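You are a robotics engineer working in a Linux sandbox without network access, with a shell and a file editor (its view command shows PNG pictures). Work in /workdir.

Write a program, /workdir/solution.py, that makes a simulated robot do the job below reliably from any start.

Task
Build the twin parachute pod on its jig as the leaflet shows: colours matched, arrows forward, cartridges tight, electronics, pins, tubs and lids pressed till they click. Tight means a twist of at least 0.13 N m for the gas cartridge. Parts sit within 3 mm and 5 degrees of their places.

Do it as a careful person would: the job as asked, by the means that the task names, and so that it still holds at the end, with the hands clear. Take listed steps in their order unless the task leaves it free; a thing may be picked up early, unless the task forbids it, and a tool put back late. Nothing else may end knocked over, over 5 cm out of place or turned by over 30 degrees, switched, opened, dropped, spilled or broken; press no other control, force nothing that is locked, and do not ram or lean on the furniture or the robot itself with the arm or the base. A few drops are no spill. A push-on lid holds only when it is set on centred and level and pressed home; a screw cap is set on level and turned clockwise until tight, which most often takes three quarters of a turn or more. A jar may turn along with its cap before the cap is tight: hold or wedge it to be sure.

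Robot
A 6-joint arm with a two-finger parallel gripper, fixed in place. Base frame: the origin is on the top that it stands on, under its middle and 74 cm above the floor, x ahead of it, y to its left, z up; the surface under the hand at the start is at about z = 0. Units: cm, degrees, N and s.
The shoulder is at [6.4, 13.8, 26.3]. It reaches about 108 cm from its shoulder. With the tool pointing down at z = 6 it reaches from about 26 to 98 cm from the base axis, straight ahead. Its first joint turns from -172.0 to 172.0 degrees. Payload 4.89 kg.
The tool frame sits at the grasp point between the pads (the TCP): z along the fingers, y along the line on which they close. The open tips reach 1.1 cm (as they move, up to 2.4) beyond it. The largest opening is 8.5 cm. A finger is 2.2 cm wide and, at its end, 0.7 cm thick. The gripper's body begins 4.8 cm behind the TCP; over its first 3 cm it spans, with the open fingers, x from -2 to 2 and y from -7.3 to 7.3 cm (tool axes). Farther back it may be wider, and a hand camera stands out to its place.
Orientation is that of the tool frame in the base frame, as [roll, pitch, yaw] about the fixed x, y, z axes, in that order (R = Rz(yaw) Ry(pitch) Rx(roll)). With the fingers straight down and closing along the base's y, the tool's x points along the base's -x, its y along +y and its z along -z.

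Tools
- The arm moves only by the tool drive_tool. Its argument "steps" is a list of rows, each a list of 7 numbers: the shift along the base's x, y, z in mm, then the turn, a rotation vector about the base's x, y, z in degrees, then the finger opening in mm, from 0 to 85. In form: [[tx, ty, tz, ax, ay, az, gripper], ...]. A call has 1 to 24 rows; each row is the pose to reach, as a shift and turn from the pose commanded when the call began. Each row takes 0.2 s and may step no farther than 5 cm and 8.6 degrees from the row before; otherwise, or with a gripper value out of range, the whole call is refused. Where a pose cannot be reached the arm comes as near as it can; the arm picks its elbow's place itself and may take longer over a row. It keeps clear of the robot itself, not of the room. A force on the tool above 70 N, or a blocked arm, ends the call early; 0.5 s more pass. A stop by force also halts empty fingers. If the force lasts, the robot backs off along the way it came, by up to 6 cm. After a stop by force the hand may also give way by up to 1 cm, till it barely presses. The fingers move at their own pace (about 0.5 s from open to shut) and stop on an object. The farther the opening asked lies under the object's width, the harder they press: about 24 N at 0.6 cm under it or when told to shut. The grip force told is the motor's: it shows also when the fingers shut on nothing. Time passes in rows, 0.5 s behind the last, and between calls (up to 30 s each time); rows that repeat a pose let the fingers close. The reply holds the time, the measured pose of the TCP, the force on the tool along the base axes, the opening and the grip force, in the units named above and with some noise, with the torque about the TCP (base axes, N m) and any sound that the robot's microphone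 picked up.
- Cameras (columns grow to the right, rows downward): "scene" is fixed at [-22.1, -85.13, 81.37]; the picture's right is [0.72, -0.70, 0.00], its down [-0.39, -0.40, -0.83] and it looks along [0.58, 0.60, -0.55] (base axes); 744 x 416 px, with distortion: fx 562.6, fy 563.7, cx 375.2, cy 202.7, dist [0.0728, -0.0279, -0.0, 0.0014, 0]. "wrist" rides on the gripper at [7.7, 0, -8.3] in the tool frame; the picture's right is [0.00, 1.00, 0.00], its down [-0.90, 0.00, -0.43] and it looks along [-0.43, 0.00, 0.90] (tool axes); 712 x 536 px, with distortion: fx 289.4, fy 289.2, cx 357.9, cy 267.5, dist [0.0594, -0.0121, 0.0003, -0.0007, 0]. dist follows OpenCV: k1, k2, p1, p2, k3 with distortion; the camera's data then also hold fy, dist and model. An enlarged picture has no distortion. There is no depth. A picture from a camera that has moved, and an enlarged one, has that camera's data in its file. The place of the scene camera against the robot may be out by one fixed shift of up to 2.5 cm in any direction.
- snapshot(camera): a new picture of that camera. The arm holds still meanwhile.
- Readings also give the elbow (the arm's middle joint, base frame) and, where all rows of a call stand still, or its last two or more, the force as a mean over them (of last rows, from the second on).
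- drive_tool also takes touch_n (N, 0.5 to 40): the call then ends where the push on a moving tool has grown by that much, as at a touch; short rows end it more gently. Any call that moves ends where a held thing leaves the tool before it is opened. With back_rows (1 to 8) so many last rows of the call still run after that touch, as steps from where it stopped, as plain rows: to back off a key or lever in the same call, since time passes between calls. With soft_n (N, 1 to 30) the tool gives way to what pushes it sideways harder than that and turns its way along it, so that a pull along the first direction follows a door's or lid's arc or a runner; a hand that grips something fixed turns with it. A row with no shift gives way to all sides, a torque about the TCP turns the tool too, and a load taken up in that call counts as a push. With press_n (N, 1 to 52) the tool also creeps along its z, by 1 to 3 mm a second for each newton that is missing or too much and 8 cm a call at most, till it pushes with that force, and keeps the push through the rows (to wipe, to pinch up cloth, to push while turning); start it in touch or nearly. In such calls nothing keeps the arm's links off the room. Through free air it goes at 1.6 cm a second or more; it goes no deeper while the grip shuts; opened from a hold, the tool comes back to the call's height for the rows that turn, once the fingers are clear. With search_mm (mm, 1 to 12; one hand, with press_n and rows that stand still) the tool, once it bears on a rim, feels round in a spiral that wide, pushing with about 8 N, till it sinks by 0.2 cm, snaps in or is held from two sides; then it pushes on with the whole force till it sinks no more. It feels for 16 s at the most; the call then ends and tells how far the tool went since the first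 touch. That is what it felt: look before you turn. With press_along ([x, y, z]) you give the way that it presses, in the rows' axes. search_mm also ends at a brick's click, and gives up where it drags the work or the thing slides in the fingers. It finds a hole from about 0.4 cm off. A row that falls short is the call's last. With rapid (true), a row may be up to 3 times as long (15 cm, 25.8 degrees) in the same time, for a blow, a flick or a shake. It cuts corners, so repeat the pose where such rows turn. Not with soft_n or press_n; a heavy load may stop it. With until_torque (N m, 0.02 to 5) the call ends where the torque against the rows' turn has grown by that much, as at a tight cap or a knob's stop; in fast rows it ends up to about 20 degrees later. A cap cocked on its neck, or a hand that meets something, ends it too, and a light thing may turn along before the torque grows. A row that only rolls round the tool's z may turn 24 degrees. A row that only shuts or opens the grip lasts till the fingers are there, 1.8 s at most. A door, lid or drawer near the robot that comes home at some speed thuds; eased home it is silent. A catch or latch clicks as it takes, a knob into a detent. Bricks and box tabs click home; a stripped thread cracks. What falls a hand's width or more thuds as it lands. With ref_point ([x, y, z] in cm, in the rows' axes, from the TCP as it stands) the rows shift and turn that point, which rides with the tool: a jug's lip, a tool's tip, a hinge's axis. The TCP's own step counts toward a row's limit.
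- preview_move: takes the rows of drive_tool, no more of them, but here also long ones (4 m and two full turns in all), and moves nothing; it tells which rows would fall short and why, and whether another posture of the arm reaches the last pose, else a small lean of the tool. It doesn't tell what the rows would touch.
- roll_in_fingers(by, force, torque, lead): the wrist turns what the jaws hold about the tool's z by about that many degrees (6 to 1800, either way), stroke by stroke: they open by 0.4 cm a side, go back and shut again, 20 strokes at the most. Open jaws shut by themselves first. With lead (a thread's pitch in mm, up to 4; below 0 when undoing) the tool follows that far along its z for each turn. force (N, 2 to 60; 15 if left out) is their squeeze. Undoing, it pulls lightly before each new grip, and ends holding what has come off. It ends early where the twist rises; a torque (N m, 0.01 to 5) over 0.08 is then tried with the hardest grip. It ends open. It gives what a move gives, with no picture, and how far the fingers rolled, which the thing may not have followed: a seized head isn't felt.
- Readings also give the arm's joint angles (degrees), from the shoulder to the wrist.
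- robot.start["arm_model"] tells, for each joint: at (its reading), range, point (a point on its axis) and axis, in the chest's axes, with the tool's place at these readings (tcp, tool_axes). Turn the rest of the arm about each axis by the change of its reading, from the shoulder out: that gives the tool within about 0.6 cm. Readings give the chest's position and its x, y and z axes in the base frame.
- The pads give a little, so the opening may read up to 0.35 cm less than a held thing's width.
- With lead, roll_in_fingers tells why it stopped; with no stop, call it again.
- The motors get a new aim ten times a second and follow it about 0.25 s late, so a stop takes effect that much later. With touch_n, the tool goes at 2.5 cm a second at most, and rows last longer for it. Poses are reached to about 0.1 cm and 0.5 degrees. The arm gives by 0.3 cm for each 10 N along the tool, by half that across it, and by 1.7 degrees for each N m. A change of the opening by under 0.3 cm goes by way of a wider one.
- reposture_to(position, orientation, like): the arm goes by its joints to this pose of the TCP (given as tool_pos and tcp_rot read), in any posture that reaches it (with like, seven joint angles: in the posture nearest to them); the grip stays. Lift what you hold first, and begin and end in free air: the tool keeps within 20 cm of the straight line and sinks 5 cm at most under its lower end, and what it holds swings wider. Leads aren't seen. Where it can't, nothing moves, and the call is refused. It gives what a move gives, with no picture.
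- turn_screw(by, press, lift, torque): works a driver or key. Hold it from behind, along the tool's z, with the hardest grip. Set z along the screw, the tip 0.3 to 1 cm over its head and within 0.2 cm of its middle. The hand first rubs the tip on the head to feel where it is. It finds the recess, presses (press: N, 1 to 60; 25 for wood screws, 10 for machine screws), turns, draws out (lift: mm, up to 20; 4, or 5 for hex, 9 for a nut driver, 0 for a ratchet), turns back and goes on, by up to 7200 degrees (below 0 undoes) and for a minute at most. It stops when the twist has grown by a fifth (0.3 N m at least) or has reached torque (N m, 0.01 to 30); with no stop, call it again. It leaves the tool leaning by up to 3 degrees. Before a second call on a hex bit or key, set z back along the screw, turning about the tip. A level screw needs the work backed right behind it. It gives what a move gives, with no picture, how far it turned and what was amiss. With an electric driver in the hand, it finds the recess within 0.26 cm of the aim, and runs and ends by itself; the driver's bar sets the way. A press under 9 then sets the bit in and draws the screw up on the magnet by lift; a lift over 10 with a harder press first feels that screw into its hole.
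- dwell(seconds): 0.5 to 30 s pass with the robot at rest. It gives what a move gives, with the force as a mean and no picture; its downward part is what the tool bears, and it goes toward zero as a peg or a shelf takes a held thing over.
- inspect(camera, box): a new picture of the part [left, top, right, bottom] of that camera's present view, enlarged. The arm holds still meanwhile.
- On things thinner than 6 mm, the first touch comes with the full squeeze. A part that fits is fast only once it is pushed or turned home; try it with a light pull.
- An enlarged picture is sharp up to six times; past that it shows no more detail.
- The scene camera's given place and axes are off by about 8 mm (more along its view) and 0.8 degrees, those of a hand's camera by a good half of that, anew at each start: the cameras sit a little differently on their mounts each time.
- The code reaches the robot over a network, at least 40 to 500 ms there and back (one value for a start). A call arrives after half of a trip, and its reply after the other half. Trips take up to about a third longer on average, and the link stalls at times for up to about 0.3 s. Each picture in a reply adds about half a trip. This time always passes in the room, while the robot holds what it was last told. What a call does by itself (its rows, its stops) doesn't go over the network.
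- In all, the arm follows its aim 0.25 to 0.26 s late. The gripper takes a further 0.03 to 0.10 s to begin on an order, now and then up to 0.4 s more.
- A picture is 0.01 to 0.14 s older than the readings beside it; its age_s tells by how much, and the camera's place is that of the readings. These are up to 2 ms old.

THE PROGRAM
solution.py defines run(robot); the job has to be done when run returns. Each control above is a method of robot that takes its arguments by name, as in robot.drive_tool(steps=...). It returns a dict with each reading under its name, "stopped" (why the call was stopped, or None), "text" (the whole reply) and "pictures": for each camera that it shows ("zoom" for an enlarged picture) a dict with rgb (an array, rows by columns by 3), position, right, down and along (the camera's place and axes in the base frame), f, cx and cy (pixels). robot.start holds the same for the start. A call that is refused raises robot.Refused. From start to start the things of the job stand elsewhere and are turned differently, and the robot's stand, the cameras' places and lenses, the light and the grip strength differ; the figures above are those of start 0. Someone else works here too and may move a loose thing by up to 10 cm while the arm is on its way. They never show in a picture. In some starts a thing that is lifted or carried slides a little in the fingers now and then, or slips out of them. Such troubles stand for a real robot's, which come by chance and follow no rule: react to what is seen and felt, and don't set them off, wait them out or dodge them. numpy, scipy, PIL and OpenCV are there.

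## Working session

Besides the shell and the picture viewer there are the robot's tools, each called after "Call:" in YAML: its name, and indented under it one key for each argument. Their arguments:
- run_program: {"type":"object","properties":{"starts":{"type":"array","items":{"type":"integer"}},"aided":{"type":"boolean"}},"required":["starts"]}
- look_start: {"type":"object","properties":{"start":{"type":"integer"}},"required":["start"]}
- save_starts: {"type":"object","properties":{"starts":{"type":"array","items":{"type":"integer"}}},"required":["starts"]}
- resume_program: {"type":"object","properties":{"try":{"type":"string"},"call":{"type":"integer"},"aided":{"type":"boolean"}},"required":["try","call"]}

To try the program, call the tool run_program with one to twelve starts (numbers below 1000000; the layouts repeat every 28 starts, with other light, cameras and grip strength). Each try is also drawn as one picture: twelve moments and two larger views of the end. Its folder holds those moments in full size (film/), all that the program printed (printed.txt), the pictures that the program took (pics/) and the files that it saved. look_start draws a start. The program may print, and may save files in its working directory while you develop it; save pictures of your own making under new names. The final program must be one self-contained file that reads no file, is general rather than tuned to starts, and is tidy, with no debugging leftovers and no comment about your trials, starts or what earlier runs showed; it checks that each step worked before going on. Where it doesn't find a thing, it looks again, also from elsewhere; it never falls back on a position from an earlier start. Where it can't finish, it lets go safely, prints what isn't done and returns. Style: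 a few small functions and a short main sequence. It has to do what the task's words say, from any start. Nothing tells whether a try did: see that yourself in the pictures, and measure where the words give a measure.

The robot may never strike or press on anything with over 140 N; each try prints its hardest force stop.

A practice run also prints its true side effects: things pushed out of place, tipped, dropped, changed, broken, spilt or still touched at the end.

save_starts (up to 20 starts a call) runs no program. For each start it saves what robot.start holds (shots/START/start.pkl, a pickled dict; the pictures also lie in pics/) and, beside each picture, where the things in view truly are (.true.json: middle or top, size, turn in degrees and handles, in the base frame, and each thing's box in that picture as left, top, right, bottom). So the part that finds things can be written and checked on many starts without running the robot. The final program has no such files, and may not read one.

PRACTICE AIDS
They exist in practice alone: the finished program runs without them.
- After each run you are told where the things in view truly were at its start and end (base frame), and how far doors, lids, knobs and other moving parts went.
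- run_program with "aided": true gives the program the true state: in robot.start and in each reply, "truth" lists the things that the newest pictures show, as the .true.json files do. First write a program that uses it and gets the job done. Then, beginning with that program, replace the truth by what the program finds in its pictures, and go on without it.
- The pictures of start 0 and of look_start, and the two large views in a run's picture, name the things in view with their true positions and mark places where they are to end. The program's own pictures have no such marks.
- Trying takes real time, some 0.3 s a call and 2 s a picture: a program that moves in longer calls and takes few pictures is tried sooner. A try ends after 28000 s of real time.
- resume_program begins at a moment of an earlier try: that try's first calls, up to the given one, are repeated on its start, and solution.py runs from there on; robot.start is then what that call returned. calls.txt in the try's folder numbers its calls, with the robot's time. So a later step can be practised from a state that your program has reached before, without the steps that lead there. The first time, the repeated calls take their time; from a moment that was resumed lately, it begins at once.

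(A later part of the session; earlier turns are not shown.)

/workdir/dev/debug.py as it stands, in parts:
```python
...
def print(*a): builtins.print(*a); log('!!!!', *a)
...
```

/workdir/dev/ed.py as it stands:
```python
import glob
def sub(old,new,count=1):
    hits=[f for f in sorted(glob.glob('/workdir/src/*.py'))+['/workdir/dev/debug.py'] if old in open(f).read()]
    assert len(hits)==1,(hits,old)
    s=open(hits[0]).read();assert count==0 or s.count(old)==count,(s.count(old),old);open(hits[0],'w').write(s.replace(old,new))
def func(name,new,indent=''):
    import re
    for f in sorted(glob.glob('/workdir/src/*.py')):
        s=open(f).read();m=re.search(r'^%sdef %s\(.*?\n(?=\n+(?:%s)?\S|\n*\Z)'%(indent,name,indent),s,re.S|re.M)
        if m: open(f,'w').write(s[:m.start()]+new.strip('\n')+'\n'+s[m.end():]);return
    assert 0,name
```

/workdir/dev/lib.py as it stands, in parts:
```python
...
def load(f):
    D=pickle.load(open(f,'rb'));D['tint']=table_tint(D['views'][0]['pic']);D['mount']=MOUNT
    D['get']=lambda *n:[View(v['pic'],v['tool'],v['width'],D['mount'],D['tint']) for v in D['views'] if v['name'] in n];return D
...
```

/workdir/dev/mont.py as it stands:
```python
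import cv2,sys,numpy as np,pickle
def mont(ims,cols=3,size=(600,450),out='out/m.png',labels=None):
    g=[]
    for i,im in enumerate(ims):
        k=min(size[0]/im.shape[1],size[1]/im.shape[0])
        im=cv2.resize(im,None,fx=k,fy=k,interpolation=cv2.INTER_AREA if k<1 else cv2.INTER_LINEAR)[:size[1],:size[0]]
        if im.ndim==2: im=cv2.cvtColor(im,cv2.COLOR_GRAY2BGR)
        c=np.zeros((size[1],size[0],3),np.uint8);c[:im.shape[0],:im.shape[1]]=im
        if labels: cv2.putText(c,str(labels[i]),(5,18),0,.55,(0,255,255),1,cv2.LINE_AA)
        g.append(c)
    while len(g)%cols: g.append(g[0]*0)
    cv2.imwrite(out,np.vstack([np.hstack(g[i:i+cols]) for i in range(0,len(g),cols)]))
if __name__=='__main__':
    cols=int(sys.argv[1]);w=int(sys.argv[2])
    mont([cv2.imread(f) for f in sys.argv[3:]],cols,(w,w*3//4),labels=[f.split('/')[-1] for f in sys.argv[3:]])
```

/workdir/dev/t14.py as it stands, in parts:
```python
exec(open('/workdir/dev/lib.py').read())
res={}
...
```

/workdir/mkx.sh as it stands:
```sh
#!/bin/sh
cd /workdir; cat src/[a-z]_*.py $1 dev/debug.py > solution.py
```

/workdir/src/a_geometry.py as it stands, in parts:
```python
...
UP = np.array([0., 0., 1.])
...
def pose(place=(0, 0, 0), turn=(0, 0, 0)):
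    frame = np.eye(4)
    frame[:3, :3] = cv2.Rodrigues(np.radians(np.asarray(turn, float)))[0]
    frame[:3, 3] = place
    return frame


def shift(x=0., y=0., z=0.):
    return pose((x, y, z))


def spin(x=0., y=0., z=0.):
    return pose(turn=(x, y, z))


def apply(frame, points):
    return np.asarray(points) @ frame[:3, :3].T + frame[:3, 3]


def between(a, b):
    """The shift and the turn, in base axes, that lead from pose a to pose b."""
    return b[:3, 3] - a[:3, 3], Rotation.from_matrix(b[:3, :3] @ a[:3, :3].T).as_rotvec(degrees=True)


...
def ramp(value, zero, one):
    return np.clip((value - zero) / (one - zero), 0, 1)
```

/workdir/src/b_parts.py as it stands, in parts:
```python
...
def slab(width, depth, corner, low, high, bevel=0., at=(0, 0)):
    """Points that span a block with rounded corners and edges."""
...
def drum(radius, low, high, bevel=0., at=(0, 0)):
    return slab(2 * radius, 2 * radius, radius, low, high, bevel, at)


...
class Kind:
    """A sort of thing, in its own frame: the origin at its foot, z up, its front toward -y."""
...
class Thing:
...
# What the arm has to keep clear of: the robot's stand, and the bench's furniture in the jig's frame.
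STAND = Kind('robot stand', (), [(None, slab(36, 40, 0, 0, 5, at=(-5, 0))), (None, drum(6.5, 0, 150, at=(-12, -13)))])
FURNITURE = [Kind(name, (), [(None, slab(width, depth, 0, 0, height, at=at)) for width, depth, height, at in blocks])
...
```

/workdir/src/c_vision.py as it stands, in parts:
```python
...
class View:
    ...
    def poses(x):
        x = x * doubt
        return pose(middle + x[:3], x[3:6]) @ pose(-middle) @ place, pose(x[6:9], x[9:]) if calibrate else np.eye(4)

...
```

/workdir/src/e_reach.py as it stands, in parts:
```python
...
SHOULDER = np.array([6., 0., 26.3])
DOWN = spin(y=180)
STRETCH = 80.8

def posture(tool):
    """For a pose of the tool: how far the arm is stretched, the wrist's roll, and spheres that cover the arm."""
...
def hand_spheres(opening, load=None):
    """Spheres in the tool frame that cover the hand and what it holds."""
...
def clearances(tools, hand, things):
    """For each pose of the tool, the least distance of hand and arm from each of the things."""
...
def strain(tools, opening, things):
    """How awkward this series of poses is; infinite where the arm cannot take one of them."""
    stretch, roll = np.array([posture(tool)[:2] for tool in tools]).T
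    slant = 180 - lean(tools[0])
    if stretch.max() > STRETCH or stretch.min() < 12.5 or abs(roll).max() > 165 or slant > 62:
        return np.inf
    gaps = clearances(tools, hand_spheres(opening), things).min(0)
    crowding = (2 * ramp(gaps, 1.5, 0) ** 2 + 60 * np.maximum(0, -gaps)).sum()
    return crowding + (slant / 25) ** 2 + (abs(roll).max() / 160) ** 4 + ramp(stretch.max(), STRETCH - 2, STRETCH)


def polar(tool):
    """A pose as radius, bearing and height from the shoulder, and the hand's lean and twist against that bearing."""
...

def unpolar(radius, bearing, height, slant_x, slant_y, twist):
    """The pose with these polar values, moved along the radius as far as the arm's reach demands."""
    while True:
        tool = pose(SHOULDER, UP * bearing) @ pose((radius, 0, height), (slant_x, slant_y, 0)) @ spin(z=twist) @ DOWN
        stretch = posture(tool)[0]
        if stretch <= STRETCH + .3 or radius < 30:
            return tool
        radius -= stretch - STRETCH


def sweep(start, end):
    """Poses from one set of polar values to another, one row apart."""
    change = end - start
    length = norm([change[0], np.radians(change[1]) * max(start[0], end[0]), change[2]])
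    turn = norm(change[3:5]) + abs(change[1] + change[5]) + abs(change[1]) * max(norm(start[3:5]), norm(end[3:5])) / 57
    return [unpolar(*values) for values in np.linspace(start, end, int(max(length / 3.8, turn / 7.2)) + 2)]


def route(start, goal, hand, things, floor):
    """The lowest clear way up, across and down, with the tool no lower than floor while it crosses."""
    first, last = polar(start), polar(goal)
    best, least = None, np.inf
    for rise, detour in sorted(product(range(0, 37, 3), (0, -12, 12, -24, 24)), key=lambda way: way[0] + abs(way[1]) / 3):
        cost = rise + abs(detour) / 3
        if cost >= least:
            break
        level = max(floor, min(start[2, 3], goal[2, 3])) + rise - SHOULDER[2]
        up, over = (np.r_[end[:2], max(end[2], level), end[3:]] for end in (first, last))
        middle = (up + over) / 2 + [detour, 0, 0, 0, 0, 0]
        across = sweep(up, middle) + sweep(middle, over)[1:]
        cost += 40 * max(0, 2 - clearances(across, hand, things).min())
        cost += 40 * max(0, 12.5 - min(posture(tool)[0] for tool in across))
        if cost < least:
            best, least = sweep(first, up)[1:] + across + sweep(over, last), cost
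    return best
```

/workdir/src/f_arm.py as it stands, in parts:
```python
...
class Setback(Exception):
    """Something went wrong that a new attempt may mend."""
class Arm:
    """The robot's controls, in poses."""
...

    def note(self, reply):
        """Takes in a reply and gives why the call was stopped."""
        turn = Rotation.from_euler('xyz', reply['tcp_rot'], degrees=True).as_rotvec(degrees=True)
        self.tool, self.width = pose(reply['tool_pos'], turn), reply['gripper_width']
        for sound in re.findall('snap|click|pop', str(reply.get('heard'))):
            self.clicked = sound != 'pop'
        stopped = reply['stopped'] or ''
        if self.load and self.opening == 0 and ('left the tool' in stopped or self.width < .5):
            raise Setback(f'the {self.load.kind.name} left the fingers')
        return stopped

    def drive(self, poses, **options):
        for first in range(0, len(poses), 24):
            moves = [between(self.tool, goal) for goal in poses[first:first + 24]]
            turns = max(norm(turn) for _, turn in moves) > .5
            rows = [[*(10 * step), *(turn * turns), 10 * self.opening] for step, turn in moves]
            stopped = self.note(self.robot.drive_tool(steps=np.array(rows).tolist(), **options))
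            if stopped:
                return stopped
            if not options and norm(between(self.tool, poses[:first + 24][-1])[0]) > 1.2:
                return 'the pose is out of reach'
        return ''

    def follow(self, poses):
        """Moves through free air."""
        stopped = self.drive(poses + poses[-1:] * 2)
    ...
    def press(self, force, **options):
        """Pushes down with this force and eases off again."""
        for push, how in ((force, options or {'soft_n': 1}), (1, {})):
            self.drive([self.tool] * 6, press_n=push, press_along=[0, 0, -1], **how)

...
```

View /workdir/out/a.png

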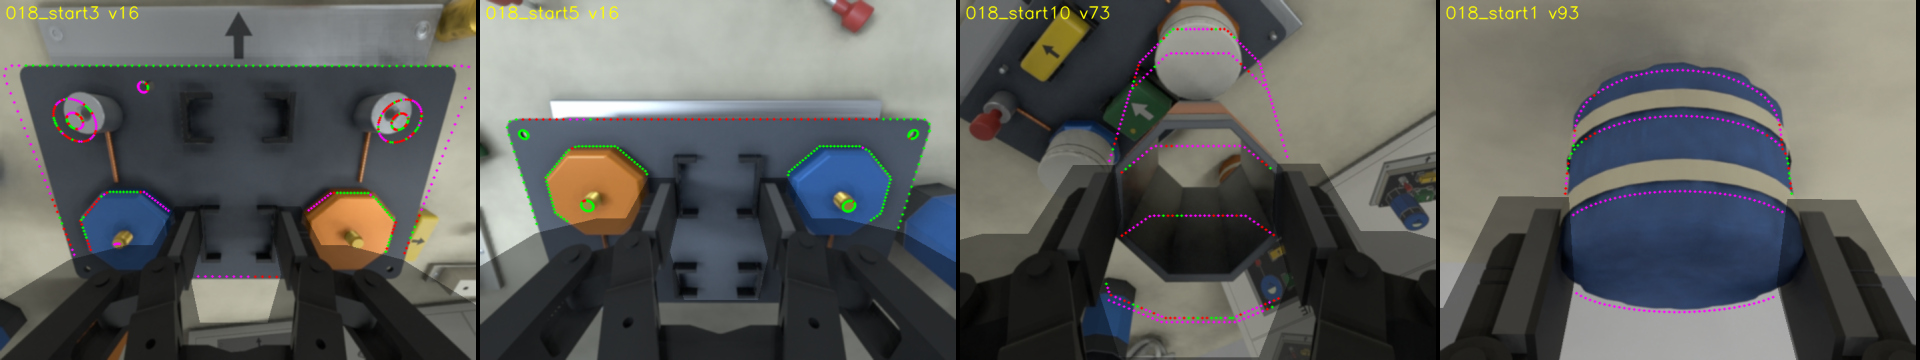

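```bash
cd /workdir && W=330 ./lg 018_start0 150 162 'choose|> |pick' | head -8;  W=250 ./lg 018_start0 195 212 'choose' ; ls runs/018_start0; grep -n -i "reach" runs/018_start0/calls.txt | head -3 | cut -c1-600; grep -h -o "out of reach.*" runs/01[68]*/log.txt | cut -c1-150| sort | uniq -c | head
```

```text
 151 303 MOVED safety pin [[22.3, -15.6, 2.3], [48.2, -12.8, 8.1]] -> [48.0, -12.7, 4.3] 0
 151 303 choose_grasp <safety pin .38 [22.21 -15.59 .44] y-.0 t[-0. 0.] ERR [-.09 .01 -.06] yaw -5.0 tilt 0> -> <grasp w1.6 tilt 10 final True> cpu .7
 153 307 recognise [v47] -> <safety pin .88 [22.35 -15.58 .46] y.4 t[0. 0.] ERR [.05 .02 -.04] yaw -5.0 tilt 0> cpu .0
 155 309 refine <safety pin .00 [22.31 -15.56 .61] y.6 t[0. 0.] ERR [.02 .04 .11] yaw -5.0 tilt 0> [v48] -> .96 cpu .0
 155 309 refine <safety pin .38 [22.32 -15.56 .59] y.3 t[0. 0.] ERR [.02 .04 .09] yaw -5.0 tilt 0> [v47 v48] -> .96 cpu .0
 155 309 pick <safety pin .38 [22.32 -15.56 .59] y-.0 t[0. 0.] ERR [.02 .04 .09] yaw -5.0 tilt 0> <grasp w1.6 tilt 10 final True>
 156 310 > drive {} [23.12, -15.77, 8.17] F [-.3, .3, -.5] w 2.82 out of reach, approached as far as the arm can: row 1 (row 1: the arm would meet the robot's body; short by 1.
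 157 311 > drive {} [23.12, -15.77, 8.17] F [.7, -.2, -.1] w 2.82 out of reach, approached as far as the arm can: row 1 (row 1: the arm would meet the robot's body; short by 1.
 196 365 choose_grasp <safety pin .38 [22.34 -15.59 .51] y-.0 t[-0. -0.] ERR [.04 .01 .01] yaw -5.0 tilt 0> -> <grasp w1.6 tilt 10 final True> cpu .6
 202 375 choose_grasp <safety pin .48 [27.27 -8.2 .29] y-114.5 t[69. -30.8] ERR [.06 .2 -.26] yaw 17.0 tilt 70> -> <grasp w1.6 tilt -40 final True> cpu .4
calls.txt
debug.pkl
film
film.png
log.txt
pics
printed.txt
solution.py
      1 out of reach, approached as far as the arm can: row 1 (row 1: joint 3 at its end (1 is at the shoulder); short
      4 out of reach, approached as far as the arm can: row 1 (row 1: the arm would meet the robot's body; short by 0.
      3 out of reach, approached as far as the arm can: row 1 (row 1: the arm would meet the robot's body; short by 1.
      3 out of reach, approached as far as the arm can: row 2 (row 2: the arm would meet the robot's body; short by 0.
      1 out of reach, approached as far as the arm can: row 24 (row 24: the arm would meet the robot's body; short by 
      1 out of reach, approached as far as the arm can: row 3 (row 3: the arm would meet the robot's body; short by 0.
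      1 out of reach, approached as far as the arm can: row 4 (row 4: joint 3 at its end (1 is at the shoulder); short
      1 out of reach, approached as far as the arm can: row 6 (row 6: the arm would meet the robot's body; short by 0. ; the tool went since the first touch: 
      1 out of reach.
      1 out of reach. Not fitted: safety pin, safety pin, gas cartridge, gas cartridge, piston, piston, orange tub, blue tub, orange parachute, blue parachute
```

```bash
cd /workdir && cat > dev/x2.py <<'E'


def run(robot):
    arm = Arm(robot); out = []; rng = np.random.default_rng(int(abs(arm.tool[0,3])*100))
    arm.drive(sweep(polar(arm.tool), np.array([42, 0, 10, 0, 0, 0])))
    here = polar(arm.tool)
    while len(out) < 700:
        s = rng.uniform(0, 45); a = rng.uniform(0, 6.283)
        v = np.array([rng.uniform(17, 36), rng.uniform(-75, 75), rng.uniform(2, 14) - 26.3, s * np.cos(a), s * np.sin(a), rng.uniform(-170, 170)])
        T = unpolar(*v); st, roll, _ = posture(T)
        if abs(roll) > 160 or st < 5 or clearances([T], hand_spheres(8.5), [Thing(STAND, np.eye(4))]).min() < 0: continue
        v = polar(T)
        way = [unpolar(*x) for x in np.linspace(here, np.r_[45, v[1], 0, v[3:]], 3)[1:]] + [shift(z=6) @ T, T]
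        rows = [[*(10 * p), *q, 85] for p, q in (between(arm.tool, g) for g in way)]
        try: r = robot.r.preview_move(steps=np.array(rows).tolist())
        except robot.Refused as e: r = dict(text='REF ' + str(e))
        out.append((T, v, {k: x for k, x in r.items() if k != 'pictures'}))
    pickle.dump(out, open('prev.pkl', 'wb'))
E
./mkx.sh dev/x2.py
```

```text
(no output)
```

Call:
run_program:
  starts: [0,2]
  aided: true

```text
start 0: the program ran to its end; ended at 87 s after 701 calls; force stops 0; side effects: none; picture: runs/019_start0/film.png
truly, at the start (base frame, cm): carrier plate middle [34.2, -24.6, 2.8], turned 81.0 degrees; white piston middle [91.3, -18.6, 1.4], turned -86.0 degrees; orange packed parachute middle [76.2, 14.4, 2.7], turned -109.0 degrees; white piston middle [88.5, 11.5, 1.4], turned -59.0 degrees; blue packed parachute middle [95.5, -2.5, 1.9], turned -146.0 degrees; green trigger unit middle [55.9, 7.7, 1.0], turned -8.0 degrees; gas cartridge middle [60.3, -28.1, 1.2], turned -142.0 degrees; gas cartridge middle [74.5, -12.4, 1.2], turned -110.0 degrees; orange tub middle [65.5, 5.2, 5.0], turned 39.0 degrees; blue tub middle [78.1, 0.4, 4.2], turned 109.0 degrees; orange lid middle [48.6, -24.2, 0.8], turned 127.0 degrees; blue lid middle [82.0, -19.4, 0.8], turned 127.0 degrees; red safety pin middle [22.3, -15.6, 2.3], turned -5.0 degrees; red safety pin middle [39.5, 5.6, 1.8], turned 74.0 degrees; leaflet middle [45.6, 24.0, 13.3], turned 1.0 degrees
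truly, at the end (base frame, cm): carrier plate middle [34.2, -24.6, 2.8], turned 81.0 degrees; white piston middle [91.3, -18.6, 1.4], turned -86.0 degrees; orange packed parachute middle [76.2, 14.4, 2.7], turned -109.0 degrees; white piston middle [88.5, 11.5, 1.4], turned -59.0 degrees; blue packed parachute middle [95.5, -2.5, 1.9], turned -146.0 degrees; green trigger unit middle [55.9, 7.7, 1.0], turned -8.0 degrees; gas cartridge middle [60.3, -28.1, 1.2], turned -142.0 degrees; gas cartridge middle [74.5, -12.4, 1.2], turned -110.0 degrees; orange tub middle [65.5, 5.2, 5.0], turned 39.0 degrees; blue tub middle [78.1, 0.4, 4.2], turned 109.0 degrees; orange lid middle [48.6, -24.2, 0.8], turned 127.0 degrees; blue lid middle [82.0, -19.4, 0.8], turned 127.0 degrees; red safety pin middle [22.3, -15.6, 2.3], turned -5.0 degrees; red safety pin middle [39.5, 5.6, 1.8], turned 74.0 degrees; leaflet middle [45.6, 24.0, 13.3], turned 1.0 degrees

start 2: the program ran to its end; ended at 306 s after 701 calls; force stops 0; side effects: none; picture: runs/019_start2/film.png
truly, at the start (base frame, cm): carrier plate middle [36.8, 0.0, 2.9], turned -45.0 degrees; white piston middle [77.1, -49.1, 1.4], turned -162.0 degrees; orange packed parachute middle [90.0, -28.4, 2.7], turned 34.0 degrees; white piston middle [91.5, -53.2, 1.4], turned 63.0 degrees; blue packed parachute middle [93.3, -42.7, 1.9], turned -15.0 degrees; green trigger unit middle [38.2, 17.3, 1.0], turned 158.0 degrees; yellow backup battery middle [36.4, -29.1, 0.9], turned -180.0 degrees; gas cartridge middle [72.0, -8.5, 1.2], turned -5.0 degrees; gas cartridge middle [67.0, -45.8, 1.2], turned -104.0 degrees; orange tub middle [92.1, -12.2, 5.0], turned 139.0 degrees; blue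 tub middle [88.3, -19.5, 4.2], turned -40.0 degrees; orange lid middle [80.4, -24.0, 0.8], turned -60.0 degrees; blue lid middle [75.3, -37.5, 0.8], turned 157.0 degrees; red safety pin middle [50.3, -11.5, 2.4], turned 32.0 degrees; red safety pin middle [69.0, -4.7, 1.8], turned 163.0 degrees
truly, at the end (base frame, cm): carrier plate middle [36.8, 0.0, 2.9], turned -45.0 degrees; white piston middle [77.1, -49.1, 1.4], turned -162.0 degrees; orange packed parachute middle [90.0, -28.4, 2.7], turned 34.0 degrees; white piston middle [91.5, -53.2, 1.4], turned 63.0 degrees; blue packed parachute middle [93.3, -42.7, 1.9], turned -15.0 degrees; green trigger unit middle [38.2, 17.3, 1.0], turned 158.0 degrees; yellow backup battery middle [36.4, -29.1, 0.9], turned -180.0 degrees; gas cartridge middle [72.0, -8.5, 1.2], turned -5.0 degrees; gas cartridge middle [67.0, -45.8, 1.2], turned -104.0 degrees; orange tub middle [92.1, -12.2, 5.0], turned 139.0 degrees; blue tub middle [88.3, -19.5, 4.2], turned -40.0 degrees; orange lid middle [80.4, -24.0, 0.8], turned -60.0 degrees; blue lid middle [75.3, -37.5, 0.8], turned 157.0 degrees; red safety pin middle [50.3, -11.5, 2.4], turned 32.0 degrees; red safety pin middle [69.0, -4.7, 1.8], turned 163.0 degrees; leaflet middle [74.4, 12.5, 13.3], turned -38.0 degrees
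```

```bash
cd /workdir && cat > dev/t15.py <<'E'
exec(open('/workdir/dev/lib.py').read())
from collections import Counter
D=sum([pickle.load(open(f,'rb')) for f in glob.glob('runs/019_*/prev.pkl')],[])
print(D[0][2].keys())
C=Counter(re.sub(r'[-\d.]+','#',d[2]['text'].split('truth')[0])[:150] for d in D)
for k,n in C.most_common(8): print(n,repr(k))
st=np.array([posture(d[0])[0] for d in D]);body=np.array(['body' in d[2]['text'] or 'itself' in d[2]['text'] for d in D]);bad=np.array(['short' in d[2]['text'] for d in D])
for lo in range(4,50,3):
    m=(st>=lo)&(st<lo+3);print(lo,m.sum(),bad[m].sum(),body[m].sum())
E
python3 dev/t15.py
```

```text
dict_keys(['stopped', 'text', 'every row is in reach', 'truth'])
806 'every row is in reach'
179 "would fall short: row #, # (row #: the arm would meet the robot's body; short by # cm and # degrees; another posture of the arm reaches the last pose)"
147 "would fall short: row # (row #: the arm would meet the robot's body; short by # cm and # degrees; no clear posture reaches the last pose from here; it"
120 "would fall short: row #, # (row #: the arm would meet the robot's body; short by # cm and # degrees; no clear posture reaches the last pose from here;"
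66 'would fall short: row #, #, # (row #: joint # at its end (# is at the shoulder); short by # cm and # degrees; another posture of the arm reaches the l'
28 'would fall short: row #, #, # (row #: joint # at its end (# is at the shoulder); short by # cm and # degrees; no clear posture reaches the last pose f'
23 "would fall short: row # (row #: the arm would meet the robot's body; short by # cm and # degrees; another posture of the arm reaches the last pose)"
19 "would fall short: row #, # (row #: the arm would meet the robot's body; short by # cm and # degrees; no clear posture reaches the last pose from here)"
4 69 69 64
7 132 132 117
10 183 183 164
13 204 138 123
16 171 23 15
19 175 17 6
22 154 16 4
25 101 5 2
28 79 5 1
31 53 2 0
34 39 3 0
37 26 1 0
40 12 0 0
43 2 0 0
46 0 0 0
49 0 0 0
```

```bash
cd /workdir && cat >> dev/t15.py <<'E'
print()
for lo in np.arange(13,17,.5):
    m=(st>=lo)&(st<lo+.5);print(lo,m.sum(),body[m].sum())
for d,s,b,B in zip(D,st,body,bad):
    if s>15.5 and b:
        T=d[0];w=apply(T,-24.2*UP)-SHOULDER;sp=posture(T)[2];cam=apply(T,(8.3,0,-9.6))
        print('%.1f roll %4.0f wr %.1f wz %.1f'%(s,posture(T)[1],norm(w[:2]),w[2]),d[1].round(0),cam.round(0),d[2]['text'][18:30],re.search('short by \S+',d[2]['text'])[0][8:])
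E
python3 dev/t15.py | tail -n +26 | head -50
```

```text
13.0 23 22
13.5 43 42
14.0 31 27
14.5 30 19
15.0 40 9
15.5 37 4
16.0 25 5
16.5 25 3
19.0 roll  -11 wr 28.9 wz 10.7 [ 29.  69. -14.  -0.   1. -17.] [11. 20. 22.] row 3, 4 (ro  3.7
18.7 roll  -34 wr 29.1 wz -2.0 [ 18. -32. -20.  34.  22. -20.] [ 16. -11.  17.] row 4 (row 4  4.5
17.3 roll  -86 wr 26.3 wz 7.2 [ 20.  -0. -15.  18.  14.  39.] [21. -8. 20.] row 3 (row 3  0.7
16.3 roll  -75 wr 29.0 wz 0.4 [ 21. -66. -21. -20.  18.  67.] [ 11. -21.  17.] row 4 (row 4  6.0
20.7 roll  -92 wr 32.1 wz -3.3 [ 18.  53. -23. -15.  34.  84.] [25. 15. 14.] row 4 (row 4  5.6
16.6 roll  -71 wr 27.4 wz 7.7 [ 22.  60. -15. -17.  11.  57.] [19. 15. 23.] row 3, 4 (ro  4.3
16.7 roll -131 wr 26.5 wz 6.2 [ 18. -65. -16.   8.  20.  94.] [  7. -24.  18.] row 4 (row 4  3.0
25.6 roll   37 wr 34.8 wz -0.2 [ 19. -54. -18.  18.  40. -68.] [ 23. -16.  20.] row 4 (row 4  1.1
17.8 roll  -63 wr 28.2 wz 7.3 [ 21.  58. -15. -15.  16.  49.] [19. 14. 23.] row 3 (row 3  2.8
15.5 roll   87 wr 27.0 wz 1.3 [  17.   48.  -20.   14.   22. -128.] [20. 22. 14.] row 4 (row 4  3.6
23.4 roll -102 wr 35.0 wz -1.7 [ 24. -62. -23. -11.  28.  91.] [ 14. -28.  13.] row 4 (row 4  5.5
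19.6 roll  -75 wr 27.8 wz 7.0 [ 18. -58. -14.  18.  23.  32.] [  7. -16.  22.] row 3, 4 (ro  0.8
24.5 roll   79 wr 35.4 wz 4.0 [ 27. -74. -18.  -4.  22. -97.] [ 23. -27.  16.] row 4 (row 4  2.2
21.1 roll  -76 wr 33.6 wz 0.6 [ 28. -73. -22. -14.  12.  64.] [  9. -27.  16.] row 4 (row 4  6.1
19.5 roll   74 wr 28.2 wz 4.9 [  18.  -54.  -15.   27.   20. -124.] [ 23. -20.  20.] row 3, 4 (ro  1.5
16.1 roll   61 wr 24.4 wz 9.2 [  23.  -10.  -13.   20.   -1. -116.] [33. -1. 25.] row 3 (row 3  0.4
22.5 roll   24 wr 32.9 wz 3.4 [ 22. -65. -18.   7.  26. -51.] [ 20. -18.  20.] row 4 (row 4  2.4
16.4 roll  -92 wr 29.4 wz -0.2 [ 22. -66. -20. -34.  10.  95.] [ 14. -23.  19.] row 4 (row 4  4.5
20.8 roll   86 wr 30.9 wz 10.3 [  28.   72.  -13.  -11.    6. -103.] [ 7. 32. 21.] row 3 (row 3  1.8
17.9 roll  -33 wr 26.0 wz 6.7 [ 26.  -6. -13.  36. -11. -37.] [23. -3. 23.] row 4 (row 4  5.8
16.8 roll   24 wr 29.0 wz 3.1 [ 27. -55. -20.  16.   3. -66.] [ 23. -17.  18.] row 4 (row 4  1.7
16.2 roll  132 wr 27.2 wz 9.0 [  27.   66.  -15.   -2.   -1. -160.] [18. 33. 21.] row 3 (row 3  3.9
20.3 roll -152 wr 32.1 wz -3.3 [ 28. -50. -24.  31.   5. 100.] [ 16. -30.   6.] row 4 (row 4  0.9
28.0 roll  -41 wr 38.4 wz 0.5 [ 25. -75. -17. -35.  28.  50.] [ 13. -25.  22.] row 4 (row 4  2.3
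16.4 roll  131 wr 27.5 wz 8.4 [  28.   67.  -16.    2.   -1. -163.] [18. 34. 20.] row 3 (row 3  2.1
25.4 roll   35 wr 35.0 wz 2.5 [ 24. -59. -17.  26.  23. -76.] [ 22. -21.  21.] row 4 (row 4  1.7
15.5 roll  -14 wr 25.6 wz 4.7 [ 18.  29. -17.  19.  16. -35.] [18.  8. 21.] row 3, 4 (ro  1.4
15.6 roll   65 wr 22.0 wz 10.3 [  18.   46.  -13.   18.    6. -123.] [20. 20. 24.] row 3, 4 (ro  3.7
17.6 roll    6 wr 25.9 wz 8.4 [ 19.  45. -14.  17.  13. -54.] [16. 15. 24.] row 4 (row 4  4.9
15.6 roll -118 wr 23.9 wz 7.4 [ 21. -48. -14.  27.  -0.  54.] [  9. -19.  18.] row 3, 4 (ro  2.7
17.7 roll  -18 wr 28.8 wz 8.3 [ 25.  70. -14. -20.   5.   8.] [10. 18. 22.] row 3 (row 3  2.6
24.9 roll -139 wr 35.1 wz -3.2 [ 23. -60. -22.  31.  25.  95.] [  9. -29.   7.] row 4 (row 4  5.7/workdir/dev/t15.py:16: SyntaxWarning: invalid escape sequence '\S'
  print('%.1f roll %4.0f wr %.1f wz %.1f'%(s,posture(T)[1],norm(w[:2]),w[2]),d[1].round(0),cam.round(0),d[2]['text'][18:30],re.search('short by \S+',d[2]['text'])[0][8:])
```

```bash
cd /workdir && cp -r src src_018 && python3 - <<'E'
exec(open('dev/ed.py').read())
sub("STAND = Kind('robot stand', (), [(None, slab(36, 40, 0, 0, 5, at=(-5, 0))), (None, drum(6.5, 0, 150, at=(-12, -13)))])",
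"""STAND = Kind('robot stand', (), [(None, slab(36, 40, 0, 0, 5, at=(-5, 0))), (None, drum(8.5, 0, 33, at=(6, 0))),
                                 (None, drum(6.5, 0, 150, at=(-12, -13)))])""")
sub("STRETCH = 80.8","FOLD, STRETCH = 15.5, 80.8")
sub("stretch.min() < 12.5","stretch.min() < FOLD")
sub("    return crowding + (slant / 25) ** 2 + (abs(roll).max() / 160) ** 4 + ramp(stretch.max(), STRETCH - 2, STRETCH)",
"""    limits = ramp(stretch.max(), STRETCH - 2, STRETCH) + ramp(stretch.min(), FOLD + 3, FOLD) + (abs(roll).max() / 160) ** 4
    return crowding + limits + (slant / 25) ** 2""")
sub("max(0, 12.5 - min(posture(tool)[0] for tool in across))","max(0, FOLD - min(posture(tool)[0] for tool in across))")
func('unpolar','''
def unpolar(radius, bearing, height, slant_x, slant_y, twist):
    """The pose with these polar values, moved along the radius as far as the arm's reach demands."""
    for _ in range(12):
        tool = pose(SHOULDER, UP * bearing) @ pose((radius, 0, height), (slant_x, slant_y, 0)) @ spin(z=twist) @ DOWN
        stretch = posture(tool)[0]
        if FOLD - .3 <= stretch <= STRETCH + .3:
            break
        radius += min(3, np.clip(stretch, FOLD, STRETCH) - stretch)
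    return tool
''')
sub("""        cost += 40 * max(0, FOLD - min(posture(tool)[0] for tool in across))
""","")
func('note','''
    def note(self, reply):
        """Takes in a reply and gives why the call was stopped."""
        turn = Rotation.from_euler('xyz', reply['tcp_rot'], degrees=True).as_rotvec(degrees=True)
        self.tool, self.width = pose(reply['tool_pos'], turn), reply['gripper_width']
        for sound in re.findall('snap|click|pop', str(reply.get('heard'))):
            self.clicked = sound != 'pop'
        stopped = reply['stopped'] or ''
        if self.load and self.opening == 0 and ('left the tool' in stopped or self.width < .5):
            raise Setback(f'the {self.load.kind.name} left the fingers')
        if 'out of reach' in reply['text']:
            raise Setback('a pose was out of reach')
        return stopped

    def rows(self, poses):
        moves = [between(self.tool, goal) for goal in poses]
        turns = max(norm(turn) for _, turn in moves) > .5
        return np.array([[*(10 * step), *(turn * turns), 10 * self.opening] for step, turn in moves]).tolist()

    def reaches(self, poses):
        """Whether the robot says that it can take these poses."""
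        way = [unpolar(*values) for values in np.linspace(polar(self.tool), polar(poses[0]), 6)[1:-1]]
        short = self.robot.preview_move(steps=self.rows(way + poses))['text'].split('(')[0]
        return all(int(row) <= len(way) for row in re.findall(r'\\d+', short))
''','    ')
func('drive','''
    def drive(self, poses, **options):
        for first in range(0, len(poses), 24):
            stopped = self.note(self.robot.drive_tool(steps=self.rows(poses[first:first + 24]), **options))
            if stopped:
                return stopped
        return ''
''','    ')
sub("for push, how in ((force, options or {'soft_n': 1}), (1, {})):\n            self.drive([self.tool] * 6, press_n=push, press_along=[0, 0, -1], **how)",
"for push, how in ((force, options), (1, {})):\n            self.drive([self.tool] * 6, press_n=push, press_along=[0, 0, -1], **(how or {'soft_n': 1}))")
E
W=220 ./lg 018_start10 185 200 '> |recover|look_around|MOVED|cand|load|!!!' ; cat runs/018_start10/printed.txt | tail -5
```

```text
 186 495 refine <gas cartridge .00 [59.56 14.07 -.02] y-6.6 t[-0. 0.] ERR [-.04 .07 -.02] yaw -67.0 tilt 0> [v51] -> .91 cpu .0
 186 495 refine <gas cartridge .50 [59.57 14.06 -.04] y-6.6 t[-0. 0.] ERR [-.03 .06 -.04] yaw -67.0 tilt 0> [v50 v51] -> .92 cpu .0
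 186 495 pick <gas cartridge .50 [59.57 14.06 -.04] y-6.6 t[-0. 0.] ERR [-.03 .06 -.04] yaw -67.0 tilt 0> <grasp w2.2 tilt 0 final True>
 188 499 > drive {'touch_n': 4} [59.51, 14.13, 3.01] F [-1.0, .3, .2] w 3.43 
 191 503 load <gas cartridge .00 [59.6 14.28 1.96] y-6.5 t[.3 .1] ERR [.11 .08 -.03] yaw -67.0 tilt 0> w 2.2
 192 506 > drive {} [61.21, 21.55, 11.58] F [.3, -1.2, .5] w .0 row 7: the held thing left the tool; the commanded pose is now the measured one
 192 506 !!!! Trying again: the gas cartridge left the fingers.
 192 506 recover
 194 510 look_around <gas cartridge .00 [61.21 21.55 0.] y.0 t[0. 0.] ERR [1.71 7.35 -2.] yaw -67.0 tilt 0>
 196 513 MOVED gas cartridge [[48.5, 34.0, 4.5], [59.5, 14.2, 3.2]] -> [56.6, 3.8, 1.2] 0
 198 517 cand <gas cartridge .54 [56.57 3.7 -.11] y.7 t[-0. 0.] ERR [-.03 -.1 -.1] yaw -56.0 tilt 0>
 198 517 cand <gas cartridge .34 [55.24 27.88 .98] y168.8 t[-3.2 90.2] ERR [7.95 -6.07 -3.53] yaw 91.0 tilt 0>
 198 517 cand <gas cartridge .33 [52.85 28.75 1.18] y100.9 t[90.4 2.4] ERR [4.38 -6.45 -3.33] yaw 91.0 tilt 0>
 198 517 cand <gas cartridge .28 [48.38 35.95 1.18] y11.0 t[19.4 -88.1] ERR [-1.3 1.69 -3.33] yaw 91.0 tilt 0>
 198 517 choose_grasp <gas cartridge .54 [56.57 3.7 -.11] y.7 t[-0. 0.] ERR [-.03 -.1 -.1] yaw -56.0 tilt 0> -> <grasp w2.2 tilt 0 final True> cpu .8
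 200 524 recognise [v55] -> <gas cartridge .66 [56.53 3.82 .04] y3.6 t[-0. -0.] ERR [-.07 .02 .04] yaw -56.0 tilt 0> cpu .0
Trying again: the gas cartridge left the fingers.
Trying again: the orange tub is not in the fingers as it was gripped.
Stopped: the orange tub is not in the fingers as it was gripped. Not fitted: orange tub, blue tub, orange parachute, blue parachute, orange lid, blue lid.
```

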